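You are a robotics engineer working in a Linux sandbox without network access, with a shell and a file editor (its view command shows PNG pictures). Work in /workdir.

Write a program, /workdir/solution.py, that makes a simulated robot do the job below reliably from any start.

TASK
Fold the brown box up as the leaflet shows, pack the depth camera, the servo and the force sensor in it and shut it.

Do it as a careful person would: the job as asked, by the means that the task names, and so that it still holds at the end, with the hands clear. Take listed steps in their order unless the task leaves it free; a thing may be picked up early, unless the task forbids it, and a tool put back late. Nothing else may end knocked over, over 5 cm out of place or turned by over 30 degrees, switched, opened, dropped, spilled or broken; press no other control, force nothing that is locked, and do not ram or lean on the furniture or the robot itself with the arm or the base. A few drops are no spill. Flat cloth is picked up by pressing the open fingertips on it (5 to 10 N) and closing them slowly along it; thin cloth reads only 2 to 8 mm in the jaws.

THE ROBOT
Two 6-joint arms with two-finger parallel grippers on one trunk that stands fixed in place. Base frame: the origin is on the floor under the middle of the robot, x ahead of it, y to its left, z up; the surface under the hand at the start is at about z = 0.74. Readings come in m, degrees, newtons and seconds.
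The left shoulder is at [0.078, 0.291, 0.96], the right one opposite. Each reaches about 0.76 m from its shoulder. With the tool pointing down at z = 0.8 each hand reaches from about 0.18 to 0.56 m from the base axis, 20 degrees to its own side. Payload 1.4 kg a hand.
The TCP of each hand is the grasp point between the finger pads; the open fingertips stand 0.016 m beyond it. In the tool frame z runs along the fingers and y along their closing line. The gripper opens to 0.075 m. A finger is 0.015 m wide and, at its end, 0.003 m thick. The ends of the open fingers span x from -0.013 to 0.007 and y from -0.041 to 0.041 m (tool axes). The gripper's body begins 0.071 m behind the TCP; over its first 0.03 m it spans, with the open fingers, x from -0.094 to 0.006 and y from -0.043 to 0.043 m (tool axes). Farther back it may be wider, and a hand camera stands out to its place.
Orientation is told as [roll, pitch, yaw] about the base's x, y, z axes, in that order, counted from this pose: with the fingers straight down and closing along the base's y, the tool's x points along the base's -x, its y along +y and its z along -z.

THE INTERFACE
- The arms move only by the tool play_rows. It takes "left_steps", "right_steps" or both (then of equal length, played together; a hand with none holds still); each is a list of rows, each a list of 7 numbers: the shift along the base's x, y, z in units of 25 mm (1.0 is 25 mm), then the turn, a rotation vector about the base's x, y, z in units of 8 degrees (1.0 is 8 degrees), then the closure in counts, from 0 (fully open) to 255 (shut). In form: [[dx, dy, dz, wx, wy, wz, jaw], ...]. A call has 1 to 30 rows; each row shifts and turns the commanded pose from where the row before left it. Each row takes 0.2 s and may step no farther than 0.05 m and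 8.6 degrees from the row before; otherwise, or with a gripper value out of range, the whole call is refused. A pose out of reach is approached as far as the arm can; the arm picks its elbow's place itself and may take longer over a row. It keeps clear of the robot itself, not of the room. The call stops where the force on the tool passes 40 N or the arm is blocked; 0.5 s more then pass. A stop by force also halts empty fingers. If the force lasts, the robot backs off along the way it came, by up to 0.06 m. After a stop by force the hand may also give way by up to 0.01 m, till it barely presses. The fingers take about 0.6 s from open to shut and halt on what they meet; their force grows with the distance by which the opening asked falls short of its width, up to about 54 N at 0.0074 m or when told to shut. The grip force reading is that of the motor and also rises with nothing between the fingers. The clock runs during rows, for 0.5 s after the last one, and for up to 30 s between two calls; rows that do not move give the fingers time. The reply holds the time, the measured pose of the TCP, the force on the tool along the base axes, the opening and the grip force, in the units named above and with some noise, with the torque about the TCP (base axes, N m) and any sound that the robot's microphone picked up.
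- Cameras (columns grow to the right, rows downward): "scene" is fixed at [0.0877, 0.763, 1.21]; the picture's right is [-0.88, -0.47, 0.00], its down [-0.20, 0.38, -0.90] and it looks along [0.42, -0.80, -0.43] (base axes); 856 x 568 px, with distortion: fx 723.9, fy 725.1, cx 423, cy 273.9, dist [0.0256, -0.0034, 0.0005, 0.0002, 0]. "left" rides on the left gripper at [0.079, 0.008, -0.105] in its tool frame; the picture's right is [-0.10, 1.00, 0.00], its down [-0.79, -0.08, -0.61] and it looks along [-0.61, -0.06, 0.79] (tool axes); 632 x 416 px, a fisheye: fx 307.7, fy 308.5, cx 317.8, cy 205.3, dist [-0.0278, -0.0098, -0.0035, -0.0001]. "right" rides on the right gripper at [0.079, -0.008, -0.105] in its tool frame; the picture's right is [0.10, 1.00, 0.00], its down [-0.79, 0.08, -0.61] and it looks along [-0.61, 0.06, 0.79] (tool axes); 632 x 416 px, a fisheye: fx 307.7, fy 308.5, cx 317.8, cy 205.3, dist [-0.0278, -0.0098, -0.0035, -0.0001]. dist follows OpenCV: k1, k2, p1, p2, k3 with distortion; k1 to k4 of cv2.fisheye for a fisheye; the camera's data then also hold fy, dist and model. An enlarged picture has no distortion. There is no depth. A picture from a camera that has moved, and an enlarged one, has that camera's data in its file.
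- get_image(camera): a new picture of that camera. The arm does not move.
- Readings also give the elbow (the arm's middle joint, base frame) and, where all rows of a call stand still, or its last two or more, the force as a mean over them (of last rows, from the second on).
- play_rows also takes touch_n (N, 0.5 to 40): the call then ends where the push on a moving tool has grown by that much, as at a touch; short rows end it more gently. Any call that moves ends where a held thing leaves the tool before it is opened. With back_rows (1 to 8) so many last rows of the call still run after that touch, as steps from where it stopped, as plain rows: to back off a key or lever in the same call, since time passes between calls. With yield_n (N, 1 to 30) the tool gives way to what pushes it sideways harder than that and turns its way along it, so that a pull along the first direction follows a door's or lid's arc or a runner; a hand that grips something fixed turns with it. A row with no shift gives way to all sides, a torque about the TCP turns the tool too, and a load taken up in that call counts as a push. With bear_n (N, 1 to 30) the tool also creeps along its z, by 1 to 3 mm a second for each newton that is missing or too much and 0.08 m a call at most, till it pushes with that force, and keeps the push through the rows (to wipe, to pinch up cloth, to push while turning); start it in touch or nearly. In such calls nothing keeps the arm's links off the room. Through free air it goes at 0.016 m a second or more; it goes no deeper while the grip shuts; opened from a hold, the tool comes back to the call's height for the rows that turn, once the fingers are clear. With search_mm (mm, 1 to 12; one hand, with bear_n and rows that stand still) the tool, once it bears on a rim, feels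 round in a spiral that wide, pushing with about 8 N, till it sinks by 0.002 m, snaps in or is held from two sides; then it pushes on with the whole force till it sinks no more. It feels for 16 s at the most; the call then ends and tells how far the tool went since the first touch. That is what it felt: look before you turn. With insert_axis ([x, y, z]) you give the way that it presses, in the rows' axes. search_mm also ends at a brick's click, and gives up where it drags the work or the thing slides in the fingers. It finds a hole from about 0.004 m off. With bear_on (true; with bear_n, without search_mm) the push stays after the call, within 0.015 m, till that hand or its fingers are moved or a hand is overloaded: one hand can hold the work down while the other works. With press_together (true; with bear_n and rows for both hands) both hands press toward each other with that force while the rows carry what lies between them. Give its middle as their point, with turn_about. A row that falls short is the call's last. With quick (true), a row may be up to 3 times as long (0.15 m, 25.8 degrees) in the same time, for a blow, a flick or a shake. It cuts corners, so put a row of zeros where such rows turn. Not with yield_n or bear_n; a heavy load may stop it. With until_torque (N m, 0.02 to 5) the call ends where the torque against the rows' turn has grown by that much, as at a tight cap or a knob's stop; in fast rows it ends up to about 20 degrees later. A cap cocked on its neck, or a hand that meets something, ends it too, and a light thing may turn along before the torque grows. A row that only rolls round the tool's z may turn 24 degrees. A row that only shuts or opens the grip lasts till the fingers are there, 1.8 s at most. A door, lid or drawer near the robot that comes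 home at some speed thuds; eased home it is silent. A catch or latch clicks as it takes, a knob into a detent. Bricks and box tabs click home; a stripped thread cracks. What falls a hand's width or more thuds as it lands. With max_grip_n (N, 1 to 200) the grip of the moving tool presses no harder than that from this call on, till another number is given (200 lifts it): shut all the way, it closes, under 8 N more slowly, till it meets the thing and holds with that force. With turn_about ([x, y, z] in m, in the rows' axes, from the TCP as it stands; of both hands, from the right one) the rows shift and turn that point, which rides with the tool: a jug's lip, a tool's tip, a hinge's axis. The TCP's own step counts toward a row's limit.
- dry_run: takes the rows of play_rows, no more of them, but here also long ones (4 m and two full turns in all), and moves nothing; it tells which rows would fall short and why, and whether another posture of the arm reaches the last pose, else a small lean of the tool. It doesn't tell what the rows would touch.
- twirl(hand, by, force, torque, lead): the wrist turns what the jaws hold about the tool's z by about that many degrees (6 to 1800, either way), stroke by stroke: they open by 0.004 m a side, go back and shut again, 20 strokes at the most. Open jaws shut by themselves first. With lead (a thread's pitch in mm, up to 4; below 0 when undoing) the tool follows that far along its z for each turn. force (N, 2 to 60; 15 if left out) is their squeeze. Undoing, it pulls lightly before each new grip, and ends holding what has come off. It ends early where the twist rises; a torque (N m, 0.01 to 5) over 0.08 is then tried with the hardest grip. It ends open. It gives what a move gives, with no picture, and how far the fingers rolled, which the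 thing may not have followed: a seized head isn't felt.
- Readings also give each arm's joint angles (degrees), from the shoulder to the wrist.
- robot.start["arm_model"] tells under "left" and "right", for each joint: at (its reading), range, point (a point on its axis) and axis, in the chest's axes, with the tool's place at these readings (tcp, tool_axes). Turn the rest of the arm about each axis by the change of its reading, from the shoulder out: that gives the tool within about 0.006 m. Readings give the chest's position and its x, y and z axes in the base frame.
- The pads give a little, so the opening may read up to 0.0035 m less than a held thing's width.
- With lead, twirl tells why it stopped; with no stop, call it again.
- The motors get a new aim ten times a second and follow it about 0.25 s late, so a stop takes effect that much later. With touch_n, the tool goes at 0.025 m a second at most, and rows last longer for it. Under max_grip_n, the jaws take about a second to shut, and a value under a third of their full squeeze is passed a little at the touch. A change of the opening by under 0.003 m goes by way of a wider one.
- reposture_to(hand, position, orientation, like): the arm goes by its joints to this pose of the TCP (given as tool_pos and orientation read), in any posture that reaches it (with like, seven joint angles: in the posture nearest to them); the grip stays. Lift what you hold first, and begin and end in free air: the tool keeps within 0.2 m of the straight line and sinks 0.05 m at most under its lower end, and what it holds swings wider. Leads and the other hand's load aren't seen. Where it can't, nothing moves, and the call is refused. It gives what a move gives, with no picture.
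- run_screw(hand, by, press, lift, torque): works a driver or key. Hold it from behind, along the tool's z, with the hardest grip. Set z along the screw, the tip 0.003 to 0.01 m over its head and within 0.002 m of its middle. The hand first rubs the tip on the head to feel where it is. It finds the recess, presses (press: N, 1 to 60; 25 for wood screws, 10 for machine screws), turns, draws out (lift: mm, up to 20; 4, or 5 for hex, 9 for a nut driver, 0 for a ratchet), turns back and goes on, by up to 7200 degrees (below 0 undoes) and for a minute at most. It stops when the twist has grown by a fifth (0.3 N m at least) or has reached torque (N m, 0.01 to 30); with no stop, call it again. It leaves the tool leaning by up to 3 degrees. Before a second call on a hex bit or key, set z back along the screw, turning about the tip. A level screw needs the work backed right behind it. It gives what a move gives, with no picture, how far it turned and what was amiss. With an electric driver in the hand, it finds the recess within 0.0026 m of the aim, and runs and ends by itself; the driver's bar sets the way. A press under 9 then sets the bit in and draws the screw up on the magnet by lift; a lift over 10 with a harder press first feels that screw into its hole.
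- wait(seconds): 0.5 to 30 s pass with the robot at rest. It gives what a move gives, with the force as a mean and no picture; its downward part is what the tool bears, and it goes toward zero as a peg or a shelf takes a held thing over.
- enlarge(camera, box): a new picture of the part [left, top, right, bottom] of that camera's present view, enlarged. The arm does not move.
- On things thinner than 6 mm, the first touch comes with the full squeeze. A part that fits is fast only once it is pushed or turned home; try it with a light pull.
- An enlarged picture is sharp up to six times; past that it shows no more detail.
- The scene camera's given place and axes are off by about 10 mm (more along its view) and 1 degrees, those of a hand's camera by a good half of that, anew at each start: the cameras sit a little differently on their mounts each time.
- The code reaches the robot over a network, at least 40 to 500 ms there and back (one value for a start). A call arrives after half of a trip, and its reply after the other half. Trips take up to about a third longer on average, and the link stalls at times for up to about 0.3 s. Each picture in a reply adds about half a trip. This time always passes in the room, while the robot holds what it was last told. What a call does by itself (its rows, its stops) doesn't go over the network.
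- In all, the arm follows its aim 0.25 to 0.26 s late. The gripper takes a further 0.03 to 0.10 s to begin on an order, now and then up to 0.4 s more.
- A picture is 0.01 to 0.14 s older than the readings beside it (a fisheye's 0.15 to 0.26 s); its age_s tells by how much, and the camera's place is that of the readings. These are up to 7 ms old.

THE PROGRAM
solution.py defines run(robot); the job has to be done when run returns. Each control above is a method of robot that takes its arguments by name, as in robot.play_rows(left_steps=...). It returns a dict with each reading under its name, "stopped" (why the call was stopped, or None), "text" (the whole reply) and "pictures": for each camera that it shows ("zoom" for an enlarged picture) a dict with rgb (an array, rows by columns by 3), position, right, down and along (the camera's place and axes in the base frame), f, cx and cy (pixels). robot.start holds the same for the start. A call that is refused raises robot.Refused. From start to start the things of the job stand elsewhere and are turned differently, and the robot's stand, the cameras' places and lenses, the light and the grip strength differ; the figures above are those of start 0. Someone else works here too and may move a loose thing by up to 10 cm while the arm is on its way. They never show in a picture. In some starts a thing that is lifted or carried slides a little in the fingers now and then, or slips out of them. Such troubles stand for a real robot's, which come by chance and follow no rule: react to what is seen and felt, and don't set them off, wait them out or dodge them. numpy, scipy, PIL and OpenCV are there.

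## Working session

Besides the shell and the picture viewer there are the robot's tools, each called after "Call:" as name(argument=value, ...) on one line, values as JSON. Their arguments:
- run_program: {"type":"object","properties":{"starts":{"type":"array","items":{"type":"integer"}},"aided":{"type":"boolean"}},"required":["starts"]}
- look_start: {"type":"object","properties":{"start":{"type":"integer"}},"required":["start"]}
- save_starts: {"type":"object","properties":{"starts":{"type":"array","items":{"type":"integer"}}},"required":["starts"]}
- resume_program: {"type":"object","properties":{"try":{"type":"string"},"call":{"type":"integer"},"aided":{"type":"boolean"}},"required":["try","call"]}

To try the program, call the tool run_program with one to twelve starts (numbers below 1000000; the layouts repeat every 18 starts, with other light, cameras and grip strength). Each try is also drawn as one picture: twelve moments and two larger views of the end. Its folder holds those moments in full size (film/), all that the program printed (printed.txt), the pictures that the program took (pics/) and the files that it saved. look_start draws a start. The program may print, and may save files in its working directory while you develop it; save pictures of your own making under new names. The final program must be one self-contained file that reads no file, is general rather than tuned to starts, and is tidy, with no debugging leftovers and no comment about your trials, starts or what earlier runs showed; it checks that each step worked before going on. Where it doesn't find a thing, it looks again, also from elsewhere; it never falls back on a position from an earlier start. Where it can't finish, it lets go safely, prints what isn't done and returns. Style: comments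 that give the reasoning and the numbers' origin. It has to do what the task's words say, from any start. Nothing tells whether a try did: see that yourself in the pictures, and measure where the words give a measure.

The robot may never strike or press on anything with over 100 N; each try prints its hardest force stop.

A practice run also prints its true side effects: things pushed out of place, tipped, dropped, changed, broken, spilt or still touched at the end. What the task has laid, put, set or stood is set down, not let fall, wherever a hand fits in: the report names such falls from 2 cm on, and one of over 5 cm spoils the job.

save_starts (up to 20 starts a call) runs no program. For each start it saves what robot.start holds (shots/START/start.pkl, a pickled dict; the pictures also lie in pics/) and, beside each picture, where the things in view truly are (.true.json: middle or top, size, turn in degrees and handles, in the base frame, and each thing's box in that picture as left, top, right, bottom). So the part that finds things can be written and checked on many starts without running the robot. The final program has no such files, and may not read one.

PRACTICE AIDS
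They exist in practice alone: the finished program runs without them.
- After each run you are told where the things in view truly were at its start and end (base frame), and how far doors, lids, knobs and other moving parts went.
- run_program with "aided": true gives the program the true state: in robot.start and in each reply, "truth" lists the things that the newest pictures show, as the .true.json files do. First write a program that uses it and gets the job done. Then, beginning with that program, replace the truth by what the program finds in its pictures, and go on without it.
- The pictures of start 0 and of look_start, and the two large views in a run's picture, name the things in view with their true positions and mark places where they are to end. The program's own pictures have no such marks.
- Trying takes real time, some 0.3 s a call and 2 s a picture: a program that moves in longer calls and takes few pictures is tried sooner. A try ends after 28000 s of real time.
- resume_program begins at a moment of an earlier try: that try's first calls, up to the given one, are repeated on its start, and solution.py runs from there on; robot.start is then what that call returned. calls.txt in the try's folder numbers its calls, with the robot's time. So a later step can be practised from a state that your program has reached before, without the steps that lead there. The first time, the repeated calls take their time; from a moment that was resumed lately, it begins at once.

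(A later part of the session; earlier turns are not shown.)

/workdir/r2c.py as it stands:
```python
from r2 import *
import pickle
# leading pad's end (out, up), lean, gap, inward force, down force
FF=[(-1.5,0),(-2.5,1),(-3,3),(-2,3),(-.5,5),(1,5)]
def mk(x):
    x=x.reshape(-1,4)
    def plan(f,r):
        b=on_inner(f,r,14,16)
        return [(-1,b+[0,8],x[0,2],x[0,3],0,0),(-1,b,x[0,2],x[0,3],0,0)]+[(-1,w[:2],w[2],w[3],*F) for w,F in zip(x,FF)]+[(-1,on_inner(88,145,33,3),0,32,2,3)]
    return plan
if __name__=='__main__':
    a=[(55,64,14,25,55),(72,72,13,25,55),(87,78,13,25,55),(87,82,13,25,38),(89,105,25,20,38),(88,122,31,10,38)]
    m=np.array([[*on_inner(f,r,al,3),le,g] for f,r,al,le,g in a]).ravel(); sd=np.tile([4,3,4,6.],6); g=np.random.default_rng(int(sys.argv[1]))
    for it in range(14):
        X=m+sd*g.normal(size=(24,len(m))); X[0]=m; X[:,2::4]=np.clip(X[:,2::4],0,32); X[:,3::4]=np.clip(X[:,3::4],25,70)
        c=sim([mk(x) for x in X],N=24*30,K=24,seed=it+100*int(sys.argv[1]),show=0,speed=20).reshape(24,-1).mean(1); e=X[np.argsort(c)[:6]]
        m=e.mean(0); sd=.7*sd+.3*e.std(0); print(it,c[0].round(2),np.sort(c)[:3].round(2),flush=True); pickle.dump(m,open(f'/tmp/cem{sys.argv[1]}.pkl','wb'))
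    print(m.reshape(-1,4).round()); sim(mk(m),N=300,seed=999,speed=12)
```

```bash
cd /workdir; for s in 24 27 31; do ./sm 065_start$s | cut -c1-700; done; ./lg 065_start24 40 150 | tail -22
```

```text
== 065_start24 | 0 survey 
  130 EXC find the force sensor Trouble('it did not work') [run:2174 lay_out:2031 step:2001]

== 065_start27 | 0 survey | 49 set_asidese | 92 set_asidefose | 121 drag | 164 drag | 203 bitesi1 s+=12/11 | 255 bitesi1 s+=27/28 | 308 bitesi1 be+=3/0! | 371 bitesi1 be+=4/0! <395 limit at 40 N> | 406 bitesi1 be+=3/0! <431 limit at 40 N> | 442 bitesi1 be+=3/0! | 498 bitesi1 be+=4/0! | 553 bitesi1 be+=4/0! | 611 bitesi1 | 665 bitesi1 | 720 bitesi1 be+=4/0! | 775 bitesi1 be+=4/0! | 829 bitesi1 be+=3/0! | 890 bitesi1 be+=3/0! | 952 bitesi1 be+=3/0! | 1004 bitesi1 s+=31/31 
  1056 EXC fold a side up Trouble('it did not work') [run:2174 sides:2040 bend:2012 step:2001]

== 065_start31 | 0 survey | 43 set_asidese | 89 set_asidefose | 124 drag | 159 drag | 191 bitesi1 s+=6/6 | 229 bitesi1 s+=24/24 | 275 bitesi1 | 326 bitesi1 | 380 bitesi1 <400 limit at 40 N> | 409 bitesi1 | 462 bitesi1 be+=3/0! | 509 bitesi1 be+=3/0! | 561 bitesi1 | 605 bitesi1 | 657 bitesi1 | 711 bitesi1 | 764 bitesi1 | 814 bitesi1 <831 limit at 40 N> | 840 bitesi1 s+=30/30 | 886 bitesi1 
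  933 EXC fold a side up Trouble('it did not work') [run:2174 sides:2040 bend:2012 step:2001]

  48   look 7 L 140/141 [380 -57 205] [-2 0 1] 
  48   look 8 R 200/212 [379 -57 205] [-3 -0 1] 
  48   look 9 L 259/266 [379 -57 205] [-3 -0 1] 
  48   look 10 R 210/215 [380 -57 205] [-2 -0 1] 
  48   look 11 L 235/243 [380 -57 205] [-2 -0 1] 
  48   look 12 R 263/270 [380 -57 205] [-2 -0 1] 
  48   look 13 L 130/134 [380 -57 205] [-2 -0 1] 
  48   look 14 R 129/136 [380 -57 205] [-2 -0 0] 
  48   look 15 L 294/299 [380 -57 205] [-2 -0 1] 
  48   look 16 R 299/305 [380 -57 205] [-2 -0 0] 
  48   thing 16 depth camera 0.88 [272 -376 156] [-1 2 1]
  48   thing 16 servo 0.71 [336 304 164] [-2 -6 -1]
  48   thing 16 force sensor 0.34 None 
  93   look 17 L 213/225,150/154,275/283,226/229,144/154,0/0,315/325,321/325 [380 -57 205] [-2 -0 1] 
  93   thing 24 depth camera 0.87 [272 -380 156] [-1 -2 1]
  93   thing 24 servo 0.79 [336 304 164] [-2 -6 -1]
  93   thing 24 force sensor 0.35 None 
 130   look 25 L 213/227,148/152,275/285,226/227,143/157,0/0,317/326,320/327 [380 -58 205] [-2 -1 1] 
 130   thing 32 depth camera 0.88 [272 -380 156] [-1 -2 1]
 130   thing 32 servo 0.77 [336 304 164] [-2 -6 -1]
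 130   thing 32 force sensor 0.33 None 
 130 EXC find the force sensor Trouble('it did not work') [run:2174 lay_out:2031 step:2001]
```

```bash
cd /workdir && ./bt 065_start27 0 700 | cut -c1-200; ./bt 065_start31 0 620 | cut -c1-200
```

```text
== 065_start27
203 BITE [side 1] l[-1 0 0 10]: 66/7 63/13 63/11>3 63/10>9 63/16>12 62/13>17 62/11>20 61/15>24 60/9>28 58/9>31 55/0>11 75/0(-2)
255 BITE [side 1] l[-1 0 0 13]: 66/12 66/11>14 65/9>19 64/14>23 62/8>27 61/14>32 60/10>36 58/9>39 56/8>42 54/8>46 52/7>48 50/7>51 49/6>53 75/0(-3)>28
308 BITE [side 1] l[-1 0 0 10.5]: 69/9>29 67/8>34 66/5 64/5>31 62/8 61/6 58/7 56/9>29 56/7>31 56/5>34 52/5>36 47/5>35 20/0>28 16/0 75/0(-3)
371 BITE [side 1] l[-1 0 0 7.5]: 68/5 68/12 67/13>35 66/8>39 STOP 64/3(4)>36 75/0(-2)
406 BITE [side 1] l[-1 0 0 10.5]: 69/10 68/4>34 66/8 65/7 STOP 63/5(6)>30 75/0(-3)
442 BITE [side 1] l[-1 0 0 7.5]: 68/7 68/13 67/8>34 66/9 64/8>35 62/8>39 61/6>35 58/4>30 55/6>33 55/5>36 52/8>38 52/5>41 48/6 75/0(-2)>28
498 BITE [side 1] l[-1 0 0 10.5]: 68/5 68/11>30 66/10>35 65/7>40 62/4>39 60/7>34 58/2>31 56/8 56/6>34 53/7>36 53/5>38 50/7>40 50/5>43 75/0(-3)>28
553 BITE [side 1] l[-1 0 45 7.5]: 67/1 67/14 66/9>32 64/3>40 62/4 60/4>37 58/6>33 57/6>31 55/5 54/5>33 54/3>36 54/5>39 53/4>42 53/5>46 75/0(-2)>28
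611 BITE [side 1] l[-1 0 45 10.5]: 69/7 68/9>31 67/9 65/12 64/8>34 62/9>29 60/8>31 57/8>34 56/6>37 52/7>38 52/5>41 48/8 48/6>44 75/0(-2)>28
665 BITE [side 1] l[-1 0 45 7.5]: 69/9 68/6>31 67/7>34 65/5 64/8 62/6 60/7 58/6 58/5>34 57/3>37 57/3>41 56/2>44 55/3>48 75/0(-2)>28
== 065_start31
191 BITE [side 1] l[-1 0 45 10]: 66/7 64/15 64/15>3 64/14>8 64/12>12 64/10>16 63/14>20 63/12>24 57/0>6 75/0(-3)
229 BITE [side 1] l[-1 0 45 13]: 66/9 64/13 64/13>8 64/22>13 63/18>18 63/16>22 62/13>26 60/11>30 59/11>33 57/10>36 55/10>40 54/8>42 52/8>45 50/7>48 75/0(-3)>24
275 BITE [side 1] l[-1 0 45 10.5]: 68/4 68/14>27 67/10>32 66/8>36 64/7>41 61/1>38 60/5>33 58/3>26 56/9 55/8>29 50/0>25 15/0(18) 14/0 13/0 75/0(-2)
326 BITE [side 1] l[-1 0 45 7.5]: 68/0 66/7 65/10>28 64/10 63/13>30 62/10>34 60/4>28 58/9 57/10>29 54/0>25 51/0 28/0 16/0 17/0 13/0 75/0(-2)
380 BITE [side 1] l[-1 0 45 10.5]: 68/3 68/9>28 STOP 65/2(5)>26 75/0(-2)
409 BITE [side 1] l[-1 0 45 7.5]: 69/6 69/13>27 68/13>32 67/7>37 65/10>26 64/9>29 62/8>33 60/6>27 59/8 54/0>25 20/0(18) 17/0 14/0 14/0 75/0(-4)
462 BITE [side 1] l[-1 0 45 10.5]: 68/4 68/10>26 67/12>30 66/9>35 64/10>38 62/6>42 59/4>28 59/12>27 56/9>29 55/8>32 54/7>35 52/8>38 52/7>40 75/0(-2)>24
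509 BITE [side 1] l[-1 0 45 7.5]: 70/13 69/9>28 68/8 67/10 66/12>32 64/11>36 63/8>40 61/2>34 57/0>25 54/0 52/0 16/0 14/0 14/0 75/0(-2)
561 BITE [side 1] l[-1 0 45 10.5]: 69/6 68/10>28 67/11>32 66/9>37 64/11>41 62/6>46 59/4>34 59/10>26 56/9>29 54/9>31 54/7>34 54/4>37 51/6 75/0(-1)>24
605 BITE [side 1] l[-1 0 45 7.5]: 68/6 68/15>26 68/11>30 67/10>35 65/6>39 63/3>37 61/5>31 60/4>27 57/9 53/0>24 26/0 16/0 13/0 13/0 75/0(-3)
```

```bash
cd /workdir && for r in "065_start31 285 315" "065_start31 390 402" "065_start31 420 445" "065_start27 510 535"; do set -- $r; V=1 FROM=$2 TO=$3 ./lg $1 22 90 | grep -v 'look\|travel\|settle'; done; grep -n "^ *[0-9]* 39[0-9]\." runs/065_start31/calls.txt | cut -c1-260 | tail -4
```

```text
065_start31/log.txt
 285    . bear l [102 -46 5] [-0 1 2] g 75.2 0 
 285    . bear l [101 -45 1] [-2 1 4] g 75.2 0 
 286    . bear l [101 -46 0] [-2 -1 9] g 74.9 0 
 287    . bear l [103 -46 -1] [1 -1 17] g 75 0 
 288    . bear l [103 -46 -1] [-3 -0 24] g 74.9 0 
 290    . bite l [101 -46 -1] [-1 -0 23] g 68.5 4 
 292    . bite l [99 -45 0] [-4 -1 24] g 68.2 14 s+=27
 293    . bite l [98 -45 2] [-5 -0 23] g 67.3 10 s+=32
 294    . bite l [97 -45 3] [-6 -1 25] g 66.2 8 s+=36
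 296    . bite l [97 -45 4] [-6 -1 24] g 64.3 7 s+=41
 297    . bite l [97 -44 6] [-7 -1 23] g 61 1 s+=38
 299    . bite l [98 -44 7] [-6 -0 23] g 60.4 5 s+=33
 300    . bite l [98 -44 8] [-6 -1 25] g 58.1 3 s+=26
 301    . bite l [98 -44 9] [-6 0 24] g 56.1 9 
 303    . bite l [98 -44 10] [-7 -0 23] g 54.6 8 s+=29
 304    . bite l [95 -44 10] [-7 -0 24] g 50.1 0 s+=25
 306    . bite l [81 -43 3] [-4 2 18] g 15.4 0 
 308    . bite l [79 -44 3] [-2 -0 24] g 14 0 
 312    . bite l [79 -44 3] [-5 -1 26] g 13 0 
065_start31/log.txt
 391    . bear l [102 -46 5] [1 0 2] g 74.8 0 
 392    . bear l [101 -45 1] [-1 -0 2] g 74.8 0 
 393    . bear l [101 -45 1] [-3 0 8] g 74.7 0 
 394    . bear l [103 -45 -0] [1 -1 15] g 74.8 0 
 395    . bear l [103 -45 -1] [-2 -0 21] g 74.7 0 
 397    . bite l [101 -45 -1] [-1 0 21] g 68.3 3 
 399    . bite l [100 -45 0] [-4 -1 23] g 67.9 9 s+=28
 400 TEXT stopped in row 4 (left hand): the force on the tool passed its limit at 40 N (th
 400   resync left play [-3.8 9 9.6] 4.2
 400    . bite l [100 -44 3] [-4 0 5] g 64.7 2 s+=26
065_start31/log.txt
 420    . bear l [101 -45 1] [-0 0 4] g 74.7 0 
 420    . bear l [100 -46 0] [-3 1 9] g 74.6 0 
 422    . bear l [102 -46 -1] [1 -1 16] g 74.7 0 
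 422    . bear l [102 -46 -1] [0 -1 22] g 74.7 0 
 425    . bite l [100 -47 -2] [0 -1 22] g 68.7 6 
 427    . bite l [99 -46 -0] [-4 -1 27] g 68.6 13 s+=27
 428    . bite l [98 -46 2] [-4 -1 25] g 67.7 13 s+=32
 430    . bite l [96 -46 3] [-6 -1 24] g 67.2 7 s+=37
 432    . bite l [99 -45 5] [-6 -0 24] g 65.4 10 s+=26
 433    . bite l [99 -45 6] [-7 0 23] g 63.9 9 s+=29
 434    . bite l [98 -45 8] [-6 -0 24] g 62.4 8 s+=33
 436    . bite l [98 -45 9] [-6 -1 25] g 60.2 6 s+=27
 437    . bite l [98 -45 10] [-5 -1 24] g 58.8 8 
 439    . bite l [96 -45 10] [-7 0 22] g 54.2 0 s+=25
 441    . bite l [81 -44 4] [0 -1 18] g 19.6 0 
 443    . bite l [78 -45 3] [-6 -1 26] g 16.6 0 
 444    . bite l [76 -45 3] [-6 -0 27] g 13.9 0 
065_start27/log.txt
 510    . bear l [101 -1 5] [-0 1 1] g 74.9 0 
 511    . bear l [101 -1 1] [-1 1 3] g 74.9 0 
 512    . bear l [100 -2 1] [-4 2 8] g 74.8 0 
 513    . bear l [102 -1 -1] [-1 0 18] g 74.9 0 
 514    . bear l [102 -1 -1] [-1 1 22] g 74.9 0 
 517    . bite l [100 -1 -1] [-0 0 22] g 68.2 5 
 519    . bite l [99 -1 0] [-4 -0 23] g 67.5 11 s+=30
 521    . bite l [98 -1 1] [-3 0 25] g 66.4 10 s+=35
 523    . bite l [97 -1 3] [-5 -0 25] g 64.7 7 s+=40
 524    . bite l [98 -1 5] [-6 -0 23] g 62.1 4 s+=39
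 526    . bite l [99 -1 6] [-6 -0 24] g 60.5 7 s+=34
 527    . bite l [100 0 7] [-6 0 24] g 58.1 2 s+=31
 529    . bite l [100 -0 8] [-6 -1 25] g 56.5 8 
 531    . bite l [99 -0 9] [-6 1 23] g 56.2 6 s+=34
 533    . bite l [99 -0 10] [-8 1 23] g 53.1 7 s+=36
 535    . bite l [98 0 11] [-6 0 25] g 52.7 5 s+=38
266:266 394.4 s play_rows
267:267 395.2 s play_rows
268:268 397.8 s play_rows
269:269 399.1 s play_rows
```

```bash
cd /workdir && for s in 25 26 28 29 30 32 33 34 35; do ./sm 065_start$s | sed 's/| [0-9]* bitesi[^|]*//g; s/| [0-9]* push_ear[^|!]*|/|/g; s/| [0-9]* push_ear[^|!]*|/|/g' | cut -c1-900; done
```

```text
== 065_start25 | 0 survey | 44 set_asidefose | 88 drag | 821 push_earfrea-1 fe-=91/91 | 867 square_sidesi1 s+=81/80 | 889 square_sidesi-1 s-=85/85 | 925 biteto to=12/1! in=-15/-0! | 966 biteto to=12/8! in=-4/4! | 1015 biteto to=12/9! in=4/10! | 1063 raise_front fr=46/46 in=9/12! | 1118 crease_top fr=37/36 to=46/47 | 1176 roll_over fr=88/89 to=76/80! in=115/99! s+=90/89 fe+=95/90! s-=89/89 fe-=95/90! | 1251 latch to=75/80! in=114/99! fe+=95/90! fe-=95/90! <1272 click> | 1275 bitewi1 w+=22/22 | 1327 bitewi1 | 1378 bitewi1 w+=85/86 | 1428 bitewi1 w+=96/97 | 1483 bitewi-1 w-=13/12 | 1526 bitewi-1 w-=36/34 | 1578 bitewi-1 w-=85/86 | 1637 bitewi-1 w-=95/96 | 1701 bitefl fl=10/10 | 1738 bitefl fl=34/34 | 1784 bitefl fl=67/68 | 1835 raise_back ba=41/89? li=4/1! | 1889 packfose | 1926 packse w+=93/96! | 1958 packdeca w+=93/96! | 1988 packdeca | 2028 shut li=90/93 
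  2115 DONE

== 065_start26 | 0 survey | 49 set_asidese | 103 set_asidefose <126 stopped in row 2 (left hand): the force on the tool changed by as much as was as> | 132 drag | 175 drag | 1083 push_earbaea-1 s-=94/99! be-=28/6! <1114 held thing> 
  1115 TROUBLE push_ear Trouble('the box is not as it was expected') [look]
 | 1115 recover s-=83/83 be-=7/6? | 1234 drag | 1338 push_earfrea1 fe+=95/92! | 1417 square_sidesi-1 s-=83/84 | 1458 biteto to=12/3! in=-12/0! | 1515 biteto to=12/4! in=-10/1! | 1559 biteto to=12/7! in=0/6! | 1616 raise_front fr=48/48 to=13/10! in=4/9! | 1686 crease_top fr=39/38 to=48/51! in=8/6 | 1754 roll_over fr=110/52! to=54/52 in=84/10! s+=93/82! fe+=105/92! s-=79/84! fe-=105/90! <1812 limit at 41 N> <1815 limit at 43 N> <1817 limit at 52 N> <1818 limit at 71 N> 
  1836 TROUBLE roll_over Trouble('the box is not as it was expected') [look_across look]
 | 1836 recover <1856 out of reach> 
  1856 TROUBLE recover Trouble('the right arm was held up on its way') [look_round park travel]
 | 1856 recover fr=55/52 to=51/52 in=103/10! s+=83/82 fe+=98/92! s-=85/84 fe-=96/90! | 1884 roll_over fr=52/52 to=48/27! in=-15/9! fe+=92/92 fe-=89/90 
  1987 EXC roll the inner wall over Trouble('it did not work') [run:2174 inner_wall:2055 step:2001]

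== 065_start28 | 0 survey | 50 set_asidefose | 95 drag | 824 push_earfrea-1 fe-=90/91 | 881 square_sidesi-1 s-=83/83 | 898 biteto to=12/5! in=0/10! | 961 biteto to=12/6! in=14/22! | 1018 raise_front fr=43/44 to=14/8! in=16/24! | 1081 crease_top fr=38/34? to=49/46? in=6/14! | 1141 roll_over fr=89/90 to=78/70! in=101/108! s+=89/88 fe+=97/90! s-=89/88 fe-=97/90! | 1221 latch fr=89/52! to=78/53! in=101/63! s+=89/85! fe+=97/88! s-=89/85! fe-=97/88! 
  1236 TROUBLE latch Trouble('the box is not as it was expected') [alone begin look]
 | 1236 recover fr=53/52 to=78/53! in=43/63! s+=86/85 fe+=99/88! fe-=97/88! | 1270 latch fr=53/38! to=79/53! in=44/63! fe+=99/88! fe-=97/87! | 1325 latch fr=50/36! to=79/53! in=45/63! fe+=99/88! fe-=97/87! 
  1349 EXC click the tabs home Trouble('it did not work') [run:2174 inner_wall:2057 step:2001]

== 065_start29 | 0 survey | 44 set_asidese | 84 set_asidese | 110 drag | 601 drag | 1708 push_earfrea1 fe+=93/94 | 1784 square_sidesi1 s+=80/80 | 1802 square_sidesi-1 s-=84/84 | 1838 biteto to=13/6! in=0/10! | 1900 raise_front fr=49/47 to=14/8! in=2/12! | 1957 crease_top fr=40/43? to=43/33! in=2/9! | 2019 roll_over fr=54/53 to=53/56! in=16/13 fe+=88/89 <2076 limit at 44 N> <2080 limit at 42 N> <2082 limit at 47 N> <2084 limit at 42 N> | 2101 roll_over fr=109/53! to=50/56! in=87/9! fe+=104/94! fe-=104/90! <2135 limit at 48 N> <2138 limit at 43 N> <2140 limit at 48 N> <2142 limit at 47 N> 
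  2159 TROUBLE roll_over Trouble('the box is not as it was expected') [look_across look]
 | 2159 recover <2171 out of reach> 
  2171 TROUBLE recover Trouble('the left arm was held up on its way') [look_round park travel]
 | 2171 recover fr=50/50 to=49/53! in=15/9! s+=78/76? fe+=84/88! fe-=93/90! 
  2200 EXC roll the inner wall over Trouble('it did not work') [run:2174 inner_wall:2055 step:2001]

== 065_start30 | 0 survey | 45 set_asidese <87 stopped in row 2 (left hand): the force on the tool changed by as much as was as> | 91 set_asidefose | 123 drag <148 limit at 40 N> <152 limit at 40 N> | 823 push_earfrea-1 fe-=91/91 | 847 square_sidesi-1 s-=84/85 | 882 biteto to=12/7! in=-6/2! | 941 biteto in=4/8! | 988 raise_front fr=45/45 in=8/11 | 1041 crease_top fr=37/35 to=46/49 | 1099 roll_over fr=89/89 to=78/80 in=102/99 s+=89/89 fe+=98/90! s-=89/89 fe-=99/90! | 1172 latch fe+=97/90! fe-=99/90! <1193 click> | 1195 bitewi1 <1212 limit at 40 N> | 1221 bitewi1 w+=17/17 | 1265 bitewi1 w+=26/26 | 1317 bitewi1 w+=42/43 | 1363 bitewi1 w+=96/97 | 1419 bitewi-1 w-=11/12 | 1463 bitewi-1 w-=21/22 | 1504 bitewi-1 | 1560 bitewi-1 w-=21/25! | 1609 bitewi-1 w-=23/27! | 1665 bitewi-1 w-=34/36 | 1713 bitewi-1 w-=87/88 | 1767 bitefl fl=11/11 | 1803 bitefl fl=36/36 | 1851 bitefl fl=62/63 | 1900 raise_b
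  2251 EXC pack the servo Trouble('it did not work') [run:2174 contents:2069 step:2001]

== 065_start32 | 0 survey | 43 set_asidedeca | 90 drag | 1036 push_earfrea1 fe+=90/91 | 1106 square_sidesi1 s+=80/80 | 1127 square_sidesi-1 s-=85/85 | 1165 biteto to=12/4! in=-2/10! | 1215 biteto to=12/5! in=10/20! | 1265 raise_front fr=45/45 to=14/6! in=12/22! | 1318 crease_top fr=37/35 to=47/48? in=8/13! | 1376 roll_over fr=89/90 to=78/78 in=102/101 s+=89/89 fe+=96/90! s-=89/89 fe-=101/90! | 1446 latch fe+=96/90! fe-=101/90! <1466 click> | 1470 bitewi1 w+=26/26 | 1524 bitewi1 | 1575 bitewi1 w+=94/94 | 1626 bitewi-1 w-=11/10 | 1661 bitewi-1 w-=33/32 | 1705 bitewi-1 w-=88/90 | 1760 bitefl fl=30/29 | 1803 bitefl fl=65/65 | 1852 raise_back ba=40/91? li=3/0! | 1903 packfose | 1937 packse | 1975 packdeca | 2018 packdeca | 2032 packdeca | 2057 shut li=90/92 be-=85/89! 
  2133 DONE

== 065_start33 | 0 survey | 42 set_asidefose | 83 drag | 945 push_earfrea1 fe+=88/88 | 1037 square_sidesi1 s+=82/81 | 1060 square_sidesi-1 s-=84/83 | 1092 biteto to=12/1! in=-2/12! | 1148 biteto to=12/1! in=12/27! | 1189 raise_front fr=42/43 to=14/1! in=16/28! | 1245 crease_top fr=38/34! to=48/46? in=5/16! | 1297 roll_over fr=88/90 to=75/77 in=115/102! s+=89/88 fe+=94/90! s-=90/88 fe-=100/90! | 1366 latch in=115/102! fe+=94/90! fe-=101/90! <1384 click> | 1388 bitewi1 w+=31/30 | 1443 bitewi1 w+=93/93 | 1490 bitewi-1 w-=12/14 | 1525 bitewi-1 w-=36/36 | 1569 bitewi-1 <1585 limit at 40 N> | 1594 bitewi-1 w-=89/90 | 1649 bitefl fl=14/14 | 1687 bitefl fl=20/20 | 1738 bitefl fl=54/54 | 1790 raise_back ba=41/89? | 1843 packfose | 1876 packse | 1909 packdeca | 1948 packdeca | 1962 shut ba=88/79! li=64/62 fl=87/24! 
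  2026 TROUBLE shut Trouble('the box is not as it was expected') [look]
 | 2026 recover ba=77/52! li=49/55! fl=12/25! be+=87/88 w+=75/92! be-=91/88? | 2059 shut ba=74/52! li=45/55! fl=10/25! w+=75/92! 
  2088 TROUBLE shut Trouble('the box is not as it was expected') [begin look]
 | 2088 recover ba=58/52! li=53/55 fl=10/25! be+=83/88! w+=103/92! be-=87/88? w-=101/89! | 2116 shut ba=78/76? li=22/55! fl=10/25! w+=100/89! w-=101/89! 
  2189 TROUBLE shut Trouble('the box is not as it was expected') [look]
 | 2189 recover ba=100/52! li=21/55! fl=5/25! be+=75/89! w+=81/89! be-=70/88? w-=86/89! 
  2224 EXC shut the lid Trouble('it did not work') [run:2174 lid:2073 step:2001]

== 065_start34 | 0 survey | 41 set_asidese | 82 set_asidefose | 106 drag | 143 drag | 733 drag s+=81/82 
  821 TROUBLE bite Trouble('the left arm was held up on its way') [look_across travel]
 | 821 recover s-=21/34? | 1341 push_earfrea-1 fe-=90/91 | 1389 square_sidesi1 s+=84/84 | 1407 square_sidesi-1 s-=82/82 | 1422 biteto to=11/2! in=-14/-2! | 1472 biteto fe+=89/76! | 1516 biteto to=12/20! in=7/-1! fe+=89/73! | 1560 raise_front fr=45/45 to=13/22! in=11/1! s+=85/79! | 1609 crease_top fr=35/35? to=47/53! in=7/1! | 1667 roll_over fr=53/52 to=53/53 s+=88/84! fe+=92/88! <1715 limit at 42 N> <1718 limit at 43 N> <1720 limit at 50 N> <1721 limit at 58 N> | 1736 roll_over fr=105/53! to=77/55! in=50/19! s+=89/84! fe+=103/88! fe-=101/89! <1768 limit at 41 N> <1771 limit at 42 N> <1773 limit at 46 N> <1775 limit at 44 N> 
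  1794 TROUBLE roll_over Trouble('the box is not as it was expected') [look_across look]
 | 1794 recover <1810 out of reach> 
  1810 TROUBLE recover Trouble('the right arm was held up on its way') [look_round park travel]
 | 1810 recover fr=54/53 to=76/55! in=42/19! s+=85/84 fe+=98/88! fe-=95/89! 
  1835 EXC roll the inner wall over Trouble('it did not work') [run:2174 inner_wall:2055 step:2001]

== 065_start35 | 0 survey | 53 set_asidefose | 103 drag 
  694 TROUBLE bite OutOfReach('no posture reaches the work') [alone choose]
 | 694 recover s+=83/82 | 732 drag | 1823 push_earfrea-1 fe-=90/90 | 1853 square_sidesi1 s+=83/82 | 1893 square_sidesi-1 
  1902 TROUBLE square_side Trouble('the box is not as it was expected') [begin look]
 | 1902 recover be+=88/86 be-=92/89 | 1946 square_sidesi-1 
  1992 TROUBLE square_side Trouble('the box is not as it was expected') [begin look]
 | 1992 recover be-=89/89 | 2036 square_sidesi-1 
  2077 TROUBLE square_side Trouble('the box is not as it was expected') [begin look]
 | 2077 recover | 2122 square_sidesi-1 
  2166 TROUBLE square_side Trouble('the box is not as it was expected') [begin look]
 | 2166 recover 
  2211 EXC square a side Trouble('it did not work') [run:2174 ears:2047 bend:2012 step:2001]
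```

```bash
cd /workdir && for r in "065_start25 1200 1240" "065_start26 1785 1820" "065_start29 2050 2086" "065_start34 1690 1722"; do set -- $r; V=1 FROM=$2 TO=$3 ./lg $1 30 130 | grep -v 'travel\|settle\|resync\|bear'; done; grep -h "use roll_over" runs/065_start*/log.txt
```

```text
065_start25/log.txt
1203   look 97 L 180/184 [400 74 181] [-0 3 1] 
1210    . roll_over l [0 -149 40] [-0 1 2] g 58 0 
1220    . roll_over l [2 -69 43] [-3 2 6] g 37 1 fr=84 fe+=104
1224    . roll_over l [1 -55 41] [-4 3 5] g 33.2 0 fr=91 to=74 in=20 s+=88 fe+=109 s-=87 fe-=98
1226    . roll_over l [1 -55 38] [-3 2 7] g 31.5 3 to=82 in=23 s+=91 fe+=104 fe-=94
1228    . roll_over l [0 -57 24] [-3 0 7] g 31.9 1 to=98 in=33 fe+=93 s-=90
1231    . roll_over l [1 -58 12] [-1 2 7] g 26.6 2 in=54
1233    . roll_over l [1 -68 12] [4 -9 10] g 10.5 54 to=69 in=109 s+=88 s-=89 fe-=90
1235    . roll_over l [1 -69 12] [-6 2 5] g 8.8 44 to=76 in=104
1239    . roll_over l [1 -69 10] [-0 -0 3] g 9.5 4 to=78 in=101
065_start26/log.txt
1791    . roll_over l [1 -147 44] [-0 0 2] g 57.6 0 
1801    . roll_over l [0 -70 43] [-4 2 5] g 37.3 0 fr=81 to=74 in=12 s+=80 fe+=106 fe-=95
1805    . roll_over l [-0 -55 42] [-5 3 6] g 33.3 0 fr=91 in=14 s+=87 fe+=116 s-=87 fe-=106
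1807    . roll_over l [-1 -55 40] [-3 4 16] g 31.2 1 to=78 in=18 s+=90 s-=89
1810    . roll_over l [4 -58 34] [-0 5 32] g 30.9 0 to=80 in=20 s+=92
1812 TEXT stopped in row 6 (left hand): the force on the tool passed its limit at 41 N (the readings are from after the stop); the
1812    . roll_over l [0 -55 41] [2 2 16] g 30.3 6 
1815 TEXT stopped in row 12 (left hand): the force on the tool passed its limit at 43 N (the readings are from after the stop); th
1815    . roll_over l [0 -55 40] [-1 2 15] g 30.1 4 
1817 TEXT stopped in row 4 (left hand): the force on the tool passed its limit at 52 N (the readings are from after the stop); the
1817    . roll_over l [1 -60 45] [3 2 21] g 31.7 0 fr=84 to=82 in=15 s+=87 fe+=102 s-=87 fe-=97
1818 TEXT stopped in row 3 (left hand): the force on the tool passed its limit at 71 N (the readings are from after the stop); the
1818    . roll_over l [2 -61 45] [-2 1 15] g 0.2 2 fr=91 to=80 in=7 fe+=99 fe-=95
065_start29/log.txt
2054    . roll_over r [-2 -149 40] [-0 -0 2] g 57.5 0 
2065    . roll_over r [-4 -68 43] [-6 -5 8] g 37.5 0 to=54 fe+=104 fe-=108
2069    . roll_over r [-4 -65 44] [-0 -11 16] g 32.2 0 to=60 in=21 s+=83 fe+=106
2070    . roll_over r [-4 -65 45] [0 -7 23] g 30.5 0 to=63
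2073    . roll_over r [-8 -68 38] [4 -3 30] g 31.2 0 to=78 s+=90 s-=90
2076 TEXT stopped in row 9 (right hand): the force on the tool passed its limit at 44 N (the readings are from after the stop); th
2076    . roll_over r [-4 -67 43] [3 -1 14] g 31.8 0 to=82 s+=92
2080 TEXT stopped in row 16 (right hand): the force on the tool passed its limit at 42 N (the readings are from after the stop); t
2080    . roll_over r [-5 -65 42] [2 -1 15] g 26.9 0 to=85 fe+=104 fe-=104
2082 TEXT stopped in row 6 (right hand): the force on the tool passed its limit at 47 N (the readings are from after the stop); th
2082    . roll_over r [-5 -64 42] [-0 -2 13] g 14.3 2 fr=89 to=92 in=18 fe+=98 fe-=95
2084 TEXT stopped in row 5 (right hand): the force on the tool passed its limit at 42 N (the readings are from after the stop); th
2084    . roll_over r [-5 -65 42] [5 0 15] g 14.3 6 to=94 in=20 fe+=96 fe-=92
065_start34/log.txt
1691   look 133 L 186/206 [397 52 183] [8 -6 -1]  to=48/53! in=7/1! s+=83/79!
1698    . roll_over l [2 -151 36] [-0 1 2] g 58.4 0 
1707    . roll_over l [3 -69 42] [-1 3 4] g 36.8 0 fr=84 to=78 fe+=105 fe-=102
1710    . roll_over l [4 -59 42] [-1 10 16] g 33.6 0 fr=92 in=7 s+=86 fe+=114 s-=87 fe-=112
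1711    . roll_over l [4 -59 42] [1 7 22] g 31 0 to=83 s+=89 s-=89
1714    . roll_over l [8 -62 35] [2 6 36] g 30.8 0 to=88 s+=92 s-=92
1715 TEXT stopped in row 3 (left hand): the force on the tool passed its limit at 42 N (the readings are from after the stop); the
1715    . roll_over l [4 -60 42] [1 2 15] g 31.1 0 
1718 TEXT stopped in row 14 (left hand): the force on the tool passed its limit at 43 N (the readings are from after the stop); th
1718    . roll_over l [4 -58 42] [3 1 15] g 27.1 0 fe-=111
1720 TEXT stopped in row 6 (left hand): the force on the tool passed its limit at 50 N (the readings are from after the stop); the
1720    . roll_over l [5 -67 44] [0 5 18] g 13.7 0 to=92 in=-0 fe+=108 fe-=109
1721 TEXT stopped in row 2 (left hand): the force on the tool passed its limit at 58 N (the readings are from after the stop); the
1721    . roll_over l [5 -66 46] [6 1 17] g 0.2 0 to=80 fe+=96 s-=87 fe-=99
1176   use roll_over left [1 0] [0 28.8 48.3] 0s
1754   use roll_over left [1 0] [0 30.4 40.9] 0s
1884   use roll_over left [1 0] [3 26.8 48.3] 0s
1141   use roll_over left [1 0] [0 24.1 48.3] 0s
2019   use roll_over right [-1 0] [0 25 48.3] 0s
2101   use roll_over right [-1 0] [0 25.2 48.3] 0s
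1099   use roll_over left [1 0] [0 29.4 48.3] 0s
1376   use roll_over left [1 0] [0 30.2 48.3] 0s
1297   use roll_over left [1 0] [0 27.9 48.3] 0s
1667   use roll_over left [1 0] [0 28 48.3] 0s
1736   use roll_over left [1 0] [0 28.1 48.3] 0s
```

```bash
cd /workdir && cat r2.py; cat r2d.py | head -40
```

```text
# 2D quasi-static model of the roll-over
import numpy as np,sys
def ray(a): a=np.radians(a); return np.stack([np.cos(a),np.sin(a)],-1)
def cr(a,b): return a[...,0]*b[...,1]-a[...,1]*b[...,0]
def perp(a): return np.stack([-a[...,1],a[...,0]],-1)
def on_inner(front,rolled,along,off,k=.65): return 45*ray(front)+6.7*ray(front+k*rolled)+along*ray(front+rolled)+off*ray(front+rolled-90)
def sim(plan,N=48,seed=0,top=(33,50),show=1,speed=15,K=1):
    g=np.random.default_rng(seed); U=lambda a,b:np.tile(g.uniform(a,b,N//K),K); kz=U(1.5,4)[:,None]; kx=U(.22,.34)[:,None]; e1,e2=U(-3,3),U(-5,5); worst=np.zeros(N); far=np.zeros(N); Fm=np.zeros(N)
    A=np.stack([U(32,48),U(*top),U(2,22)],1); rest=A.copy(); mx=A/.68+15; My=U(130,230)[:,None]*np.stack([U(.9,1.15),U(.9,1.1),U(.9,1.2)],1)
    mu=U(.3,.7); err=np.stack([U(-3.5,3.5),U(-2,5)],1); stop=U(88,92)
    P=[(plan[n//(N//K)] if K>1 else plan)(a[0]+e1[n],a[1]+a[2]+e2[n]) for n,a in enumerate(A)]   # list of (finger,at,lean,gap,fx,down)
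    W=np.zeros((len(P[0]),N,6))
    for n,p in enumerate(P):
        for k,(fi,at,lean,gap,fx,dn) in enumerate(p):
            y=ray(-lean); W[k,n]=[*(at-fi*gap/2*y+err[n]),lean,gap,fx,-dn]
    H=W[0,:,:2].copy(); dt=.0012; kc=8.; L=np.array([45,6.7,42.8]); S=np.zeros((N,4,3)); S2=np.zeros((N,3,4)); Hv=np.zeros((N,2)); w=np.zeros((N,3)); old=None
    out=[]
    for k in range(1,len(W)):
        T=max(np.linalg.norm(W[k,:,:2]-W[k-1,:,:2],axis=1).mean()/speed,.6); n=int(T/dt)
        for j in range(n):
            c=W[k-1]+(W[k]-W[k-1])*(j+1)/n; y=ray(-c[:,2]); z=perp(y); gap=c[:,3:4]
            d=ray(np.cumsum(A,1)); E=np.cumsum(d*L[:,None],1); B=E-d*L[:,None]
            tips=H[:,None]+y[:,None]*np.stack([-gap/2-3.5,-gap/2,gap/2,gap/2+3.5],1)
            vt=np.zeros_like(tips) if old is None else (tips-old); old=tips
            dw=np.radians(w)
            def vel(p,seg): # displacement of wall point p (N,..,2) on segment mask seg (..,3)
                return (perp(p[...,None,:]-B.reshape(N,*[1]*(p.ndim-2),3,2))*(dw.reshape(N,*[1]*(p.ndim-2),3)*seg)[...,None]).sum(-2)
            low=np.tril(np.ones((3,3)))
            r=tips[:,:,None]-B[:,None]; s=np.clip((r*d[:,None]).sum(-1),0,L); cp=B[:,None]+s[...,None]*d[:,None]; v=tips[:,:,None]-cp; dist=np.linalg.norm(v,axis=-1)+1e-9; nn=v/dist[...,None]
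            fn=kc*np.maximum(0,2.1-dist); fn=fn*(1+fn/8); t=perp(nn)
            S=np.clip(S+kc*.5*((vt[:,:,None]-vel(cp,low[None]))*t).sum(-1),-mu[:,None,None]*fn,mu[:,None,None]*fn)
            F=-fn[...,None]*nn+S[...,None]*t     # on the wall
            M=(cr(cp[...,None,:]-B[:,None,None],F[...,None,:])*low).sum((1,2)); FH=-F.sum((1,2))
            # wall vertices against finger faces
            fd=z[:,None]+y[:,None]*np.array([-.26,-.057,.057,.26])[None,:,None]; fd/=np.linalg.norm(fd,axis=-1,keepdims=True)
            r=E[:,:,None]-tips[:,None]; s=np.clip((r*fd[:,None]).sum(-1),1,70); v=r-s[...,None]*fd[:,None]; dist=np.linalg.norm(v,axis=-1)+1e-9; nn=v/dist[...,None]
            fn=kc*np.maximum(0,2.1-dist)*(s>1); fn=fn*(1+fn/8); t=perp(nn)
            S2=np.clip(S2+kc*.5*((vt[:,None]-vel(E,low)[:,:,None])*t).sum(-1),-mu[:,None,None]*fn,mu[:,None,None]*fn)
            F=(fn[...,None]*nn+S2[...,None]*t).sum(2); M+=(cr(E[:,:,None]-B[:,None],F[:,:,None])*low).sum(1); FH-=F.sum(1)
            # ears: stop for the front wall, their upper edge
            Me=60*np.maximum(0,A[:,0]-stop); M[:,0]-=Me
            e=np.array([-3.4,41.3]); r=e-B; s=np.clip((r*d).sum(-1),0,L); cp=B+s[...,None]*d; v=cp-e; dist=np.linalg.norm(v,axis=-1)+1e-9
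            F=(kc*np.maximum(0,3.3-dist)*[0,1,1]/dist)[...,None]*v; M+=(cr(cp[:,:,None]-B[:,None],F[:,:,None])*low).sum(1)
            tab=B[:,2]+45.9*d[:,2]; M+=cr(tab[:,None]-B,np.array([0,1.]))*(kc*np.maximum(0,2-tab[:,1]))[:,None]
            if j%20==0 and k>1: worst=np.maximum(worst,Me); far=np.maximum(far,abs(((tips[:,1]-B[:,2])*d[:,2]).sum(1)-22)); Fm=np.maximum(Fm,np.linalg.norm(FH,axis=1))
            mx=np.maximum(mx,A); span=10.2+.32*mx; el=A-rest; M-=My*el/span; rest+=np.sign(el)*np.maximum(0,abs(el)-span)*dt/.6
            w=np.degrees(M/np.array([150,45,35.])*dt); A=A+w
            e=c[:,:2]-H; FH+=c[:,4:6]+y*(kx*(e*y).sum(1,keepdims=True))+z*(kz*(e*z).sum(1,keepdims=True)); H=H+FH/.03*dt
        lead=tips[:,1]-B[:,2]; al=(lead*d[:,2]).sum(1); of=-cr(d[:,2],lead)
        q=lambda x:'%4.0f%4.0f%4.0f'%tuple(np.percentile(x,[3,50,97]))
        if show: print('%2d fr%s | to%s | in%s | along%s | off%s | Me%s | trail out%s up%s'%(k,q(A[:,0]),q(A[:,1]),q(A[:,2]),q(al),q(of),q(Me),q(tips[:,2,0]),q(tips[:,2,1])),flush=True)
    ok=(A[:,0]>75)&(A[:,1]>65)&(A.sum(1)>215); cost=3.*~ok+np.minimum(worst/300,2)**2*.5+np.clip(far-12,0,10)/10+np.clip(A[:,1]-100,0,20)/40+np.clip(85-A[:,1],0,20)/20+np.clip(Fm-12,0,20)/20
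    if show: print('ok',ok.mean(),'cost',cost.mean(),'Me',np.percentile(worst,[50,97]).round(),'F',np.percentile(Fm,[50,97]).round())
    return cost
def make(stops,first=(28,18,27,45)):
    def plan(f,r):
        b=on_inner(f,r,*first[:2])
        return [(-1,b+[0,25],first[2],first[3],0,0),(-1,b,first[2],first[3],0,0)]+[(-1,on_inner(fr,ro(r) if callable(ro) else ro,al,3),*rest) for fr,ro,al,*rest in stops]
    return plan
from r2c import *
m=pickle.load(open(f'/tmp/cem{sys.argv[1]}.pkl','rb')); print(m.reshape(-1,4).round()); sim(mk(m),N=200,seed=999,speed=14)
```

```bash
cd /workdir && for r in "065_start28 1170 1240" "065_start30 1130 1160" "065_start32 1405 1432" "065_start33 1325 1352"; do set -- $r; V=1 FROM=$2 TO=$3 ./lg $1 30 130 | grep -v 'travel\|settle\|resync\|bear'; done
```

```text
065_start28/log.txt
1172   look 79 L 178/183 [427 74 181] [3 -4 -0]  fr=36/34 to=50/46! in=8/15!
1178    . roll_over l [-1 -149 39] [1 0 2] g 57.3 0 
1187    . roll_over l [2 -69 42] [-6 2 5] g 37.7 0 fr=75 fe+=102 fe-=92
1191    . roll_over l [1 -54 40] [-6 3 4] g 34.3 0 fr=89 s+=87 fe+=105 s-=87 fe-=106
1192    . roll_over l [0 -53 37] [-5 2 4] g 32 1 fr=91 to=75 in=33 s+=89 fe+=99 s-=90 fe-=102
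1195    . roll_over l [1 -56 22] [-5 0 4] g 32 1 fr=89 to=97 in=39 fe+=91 fe-=91
1198    . roll_over l [2 -56 12] [-3 2 8] g 27.2 2 in=54
1200    . roll_over l [2 -67 12] [7 -9 10] g 11 49 to=69 in=109 s+=88 s-=88
1202    . roll_over l [2 -66 12] [-6 1 7] g 9.6 41 
1206    . roll_over l [1 -68 10] [-0 -0 4] g 23.7 1 
1209    . roll_over l [1 -67 10] [4 -2 4] g 8.7 47 
1210    . roll_over l [4 -68 8] [1 -0 -1] g 34.2 0 
1212    . roll_over l [-1 -65 96] [1 1 -3] g 34.2 0 
1212   use look_across left [30 -25] [1.3 23.6 20.6] 0s
1216   use look_across left [0 50] [5.4 27.5 14.3] 0s
1221   look 81 L 172/174,97/97 [428 74 182] [3 -6 -0]  fr=89/90 to=78/70! in=101/108! s+=89/88 fe+=97/90! s-=89/88 fe-=97/90!
1221 LATCH
1221   use latch left [1 0] [0 22.4 90.8] 0s
1227    . ease_off r [3 33 23] [0 -0 -3] g 0 42 fr=52 to=53 in=63 s+=85 fe+=88 s-=85 fe-=88
1236   look 82 L 63/192 FAIL [425 99 181] [-0 19 -1]  fr=89/52! to=78/53! in=101/63! s+=89/85! fe+=97/88! s-=89/85! fe-=97/88!
1236 TROUBLE latch Trouble('the box is not as it was expected') [alone begin look]
1236 RECOVER
1239    . ease_off l [-6 -69 103] [1 0 -3] g 0.1 42 
065_start30/log.txt
1132    . roll_over l [1 -150 37] [-1 1 2] g 57.3 0 
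1140    . roll_over l [2 -68 42] [-4 3 5] g 37.1 0 fr=81 to=74 s+=82 fe+=104 fe-=92
1144    . roll_over l [2 -55 41] [-4 5 7] g 33.1 0 fr=91 to=76 in=17 s+=88 fe+=111 s-=87 fe-=103
1146    . roll_over l [2 -55 35] [-0 1 6] g 30.8 0 to=90 in=20 s+=90 fe+=96 s-=91 fe-=98
1149    . roll_over l [2 -55 22] [-2 1 8] g 31.4 2 to=99 in=36 fe+=93 fe-=93
1151    . roll_over l [3 -55 8] [2 -0 6] g 27.4 2 in=55
1153    . roll_over l [2 -67 9] [7 -7 10] g 10.4 50 to=70 in=109 s+=88 fe+=90 s-=88 fe-=90
1154    . roll_over l [3 -66 8] [-5 3 5] g 8.6 41 to=77 in=104
1158    . roll_over l [3 -66 7] [-5 2 2] g 9.4 6 
065_start32/log.txt
1405    . roll_over l [-2 -150 39] [-1 1 2] g 57.8 0 
1416    . roll_over l [1 -69 42] [-5 2 4] g 37.2 0 fr=81 fe+=104
1419    . roll_over l [0 -54 41] [-4 5 6] g 33.1 0 fr=91 in=26 s+=87 fe+=113 fe-=98
1421    . roll_over l [-0 -55 36] [-4 3 5] g 31.7 1 to=78 in=33 s+=91 fe+=102 s-=88 fe-=95
1423    . roll_over l [0 -57 21] [-4 1 6] g 32.2 2 to=98 in=38 fe+=93 s-=90 fe-=93
1426    . roll_over l [0 -57 8] [-0 0 4] g 27.4 4 in=56 fe+=91 fe-=91
1428    . roll_over l [-0 -71 9] [6 -9 6] g 9.7 58 to=70 in=110 s+=88 s-=88
1429    . roll_over l [1 -69 8] [-7 3 3] g 8.3 54 to=75 in=105
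065_start33/log.txt
1327    . roll_over l [1 -148 39] [-0 1 2] g 58.4 0 
1335    . roll_over l [2 -67 42] [-0 3 4] g 36.5 0 fe+=103 fe-=97
1338    . roll_over l [1 -52 39] [1 2 4] g 34 1 fr=91 s+=89 fe+=116 s-=88 fe-=110
1339    . roll_over l [1 -53 38] [-3 3 8] g 30.9 1 in=39 s+=91 fe+=109 fe-=105
1343    . roll_over l [2 -57 20] [-4 1 4] g 32 1 fr=88 to=95 in=44 fe+=90 fe-=90
1346    . roll_over l [2 -57 7] [-3 2 3] g 25.4 3 in=63
1348    . roll_over l [0 -70 8] [6 -10 3] g 9.5 58 to=70 in=110
1349    . roll_over l [2 -68 8] [-6 2 -1] g 8.3 58 to=74 in=106
```

```bash
cd /workdir && V=1 FROM=1945 TO=2100 ./lg 065_start30 70 150 | grep -v 'settle\|resync\|bear'
```

```text
065_start30/log.txt
1953    . raise_back r [-3 235 105] [-6 2 0] g 0.6 0 li=1
1953    . raise_back l [1 -72 33] [2 -1 -0] g 25.1 0 
1955    . raise_back l [1 -71 101] [1 -1 -3] g 25.1 0 
1956   look 142 L 181/212 [419 70 184] [-4 -0 0]  ba=41/91? li=4/0!
1956 STAGE contents 1956.5
1956 PACK force sensor
1956   use carry left [0 0 f] [0 21.6 11.9] 0s
1961    . travel r [200 478 218] [3 -0 2] g 0.6 0 ba=43
1963    . travel l [-28 -244 68] [4 0 -1] g 75 0 
1965   thing 143 force sensor 0.93 [443 315 0] [-4 0 -11]
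1973    . carry l [-39 -243 6] [-1 -0 2] g 75 0 
1975    . carry l [-41 -243 4] [-2 -0 2] g 46.3 26 
1983    . carry l [-37 -10 54] [-6 3 0] g 46.3 26 
1984   look 144 L 196/255 [415 54 182] [-7 -1 -0] 
1989    . carry l [-38 -13 7] [-2 2 2] g 46.3 26 
1990    . carry l [-37 -12 6] [-4 3 2] g 57.6 0 
1992    . carry l [-38 -8 84] [1 -0 -2] g 74.7 0 
1993   look 145 L 233/277 [416 54 182] [-6 -1 -0] 
1993   thing 145 force sensor 0.68 [451 70 0] [-9 -1 -58]
1993 PACK servo
1993   use carry left [0 0 f] [0.7 27.1 9.5] 0s
2005    . travel l [70 -265 66] [4 1 -1] g 74.7 0 
2006   thing 146 servo 0.82 [350 312 88] [-1 -0 1]
2014    . carry l [58 -260 8] [-0 0 2] g 68.5 0 
2016    . carry l [57 -261 6] [0 -0 2] g 37.5 31 
2021    . carry l [38 -8 54] [-4 2 -0] g 36.9 32 
2022   look 147 L 187/225 [437 -19 202] [-5 0 1] 
2030 TEXT stopped in row 3 (left hand): the force on the tool changed by as much as was asked; the commanded pose now lies on the row's line, as far a
2030    . carry l [41 -13 45] [-4 5 1] g 36.8 31 
2031    . carry l [41 -12 46] [-5 5 1] g 47.6 0 
2033    . carry l [39 -9 131] [1 -0 -1] g 74.6 0 
2034   look 148 L 239/284 [470 -93 208] [-4 -1 1] 
2034   thing 148 servo 0.89 [396 -24 32] [-3 -5 3]
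2034 PACK servo
2034   use carry right [0 15 f] [18 26.8 -0.5] 1s
2041    . travel l [-43 -552 223] [3 2 1] g 74.6 0 
2046    . travel r [61 -95 70] [-4 -3 -0] g 74.8 0 
2047   thing 149 servo 0.77 [390 -26 32] [-9 -7 3]
2060    . carry r [41 -97 9] [0 1 2] g 68.7 0 
2065    . carry r [40 -97 9] [-1 -1 2] g 44.4 31 
2068    . carry r [49 -15 56] [5 4 -3] g 44.4 31 
2069   look 150 R 70/173 FAIL [517 -151 207] [20 12 1] 
2077    . carry r [38 -15 9] [-0 -1 3] g 44.5 31 
2078    . carry r [36 -13 9] [0 -0 2] g 55.4 0 
2080    . carry r [39 -15 90] [0 0 -2] g 74.1 0 
2081   look 151 R 192/215 [505 -152 207] [-4 5 0] 
2081   thing 151 servo 0.80 [434 -89 32] [-7 -1 5]
2081 PACK servo
2081   use carry right [0 15 f] [9.2 25.5 5.4] 1s
2083    . travel r [62 -87 69] [2 1 -0] g 74.1 0 
2084   thing 152 servo 0.75 [432 -89 32] [-9 -1 5]
2096    . carry r [38 -91 6] [-5 -3 1] g 68.4 0 
```

```bash
cd /workdir && V=1 FROM=1985 TO=2028 ./lg 065_start33 50 170 | grep -v 'settle\|resync\|bear\|travel'; V=1 FROM=2060 TO=2115 ./lg 065_start25 50 170 | grep -v 'settle\|resync\|bear\|travel'
```

```text
065_start33/log.txt
1995    . shut r [5 51 59] [-0 -1 5] g 71 0 ba=91 li=57 be-=90
1997    . shut l [-1 -103 74] [2 0 -2] g 0.1 13 
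1998    . shut r [4 44 43] [-0 -0 4] g 71 0 li=73
1999   look 147 L 125/140 [406 72 182] [3 -3 -0]  li=73/73
2001    . both l [2 -80 76] [0 -0 -2] g 0.1 13 r [4 45 42] [-1 -0 4] g 71.1 1 
2002    . both l [-1 -72 71] [-0 0 1] g 0.1 12 r [4 45 42] [0 0 3] g 71 0 
2003    . both l [0 -61 65] [0 4 3] g 0.1 12 r [5 41 44] [-4 -3 0] g 71.1 1 ba=86 li=79 fl=70
2005    . both l [1 -58 65] [2 10 9] g 0.1 12 r [5 40 44] [4 -2 2] g 71.1 1 fl=74
2006    . both l [2 -57 62] [-1 15 23] g 0.1 13 r [5 41 43] [-2 -6 5] g 71.3 2 
2007    . both l [3 -79 45] [1 0 1] g 0.1 12 r [5 42 34] [0 -1 4] g 71.2 1 li=85 fl=54
2009    . both l [1 -91 54] [2 -1 -3] g 0.1 12 r [5 41 32] [-4 -4 7] g 71.3 2 li=87 fl=44
2014    . press_lid l [-4 -50 72] [-4 2 -1] g 14 0 
2023    . shut r [2 88 77] [6 4 -3] g 75.1 0 
2024    . ease_off l [-2 -53 77] [1 0 -2] g 14 1 li=80 fl=22
2025    . shut l [-8 -48 121] [0 1 -2] g 74.8 0 ba=79 li=61 fl=24
2026   look 148 L 62/135 FAIL [403 69 181] [1 -5 -1]  ba=88/79! li=64/62 fl=87/24!
2026 TROUBLE shut Trouble('the box is not as it was expected') [look]
2026 RECOVER
2028    . ease_off r [7 87 99] [2 -0 -3] g 75.1 0 
065_start25/log.txt
2070    . shut r [-1 57 61] [-4 -3 4] g 71.2 0 li=53 be+=90
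2072    . shut l [-1 -103 73] [1 -1 -3] g 0.3 32 
2073    . shut r [-2 50 46] [-0 -0 5] g 71.2 0 li=68
2074   look 149 L 113/139 [404 77 183] [-1 3 1]  li=67/68
2076    . both l [0 -74 84] [1 0 -2] g 0.3 32 r [-2 50 45] [3 2 3] g 71.3 1 li=69
2078    . both l [0 -66 82] [-5 1 0] g 0.3 32 r [-3 48 46] [-6 -4 3] g 71 0 
2079    . both l [1 -60 79] [-4 4 2] g 0.3 31 r [-3 44 47] [5 -1 1] g 71 0 fl=78
2080    . both l [1 -54 78] [-2 3 2] g 0.3 32 r [-2 42 49] [-2 -3 0] g 71 0 ba=86 li=73 fl=88
2082    . both l [2 -54 64] [1 4 2] g 0.3 31 r [-1 40 41] [-5 -7 6] g 71.4 1 li=79 fl=96
2083    . both l [-2 -77 60] [5 -0 -2] g 0.3 32 r [-2 42 35] [-0 -0 5] g 71.4 1 li=84 fl=92
2085    . both l [-2 -88 73] [1 -1 -2] g 0.3 32 r [-3 42 31] [-0 0 4] g 71.4 1 li=88
2090    . press_lid l [-4 -48 74] [-5 1 0] g 13.9 0 
2100    . shut r [-4 93 81] [5 2 -2] g 74.9 0 
2101    . ease_off l [-1 -57 73] [0 -0 -2] g 13.9 0 
2102    . shut l [-5 -53 118] [2 -1 -2] g 74.7 0 
2104   look 150 L 114/118 [405 77 183] [-1 4 1]  li=90/93
2104 STAGE end 2104.1
2106    . ease_off r [-8 88 110] [1 0 -3] g 74.9 0 
2115 DONE
```

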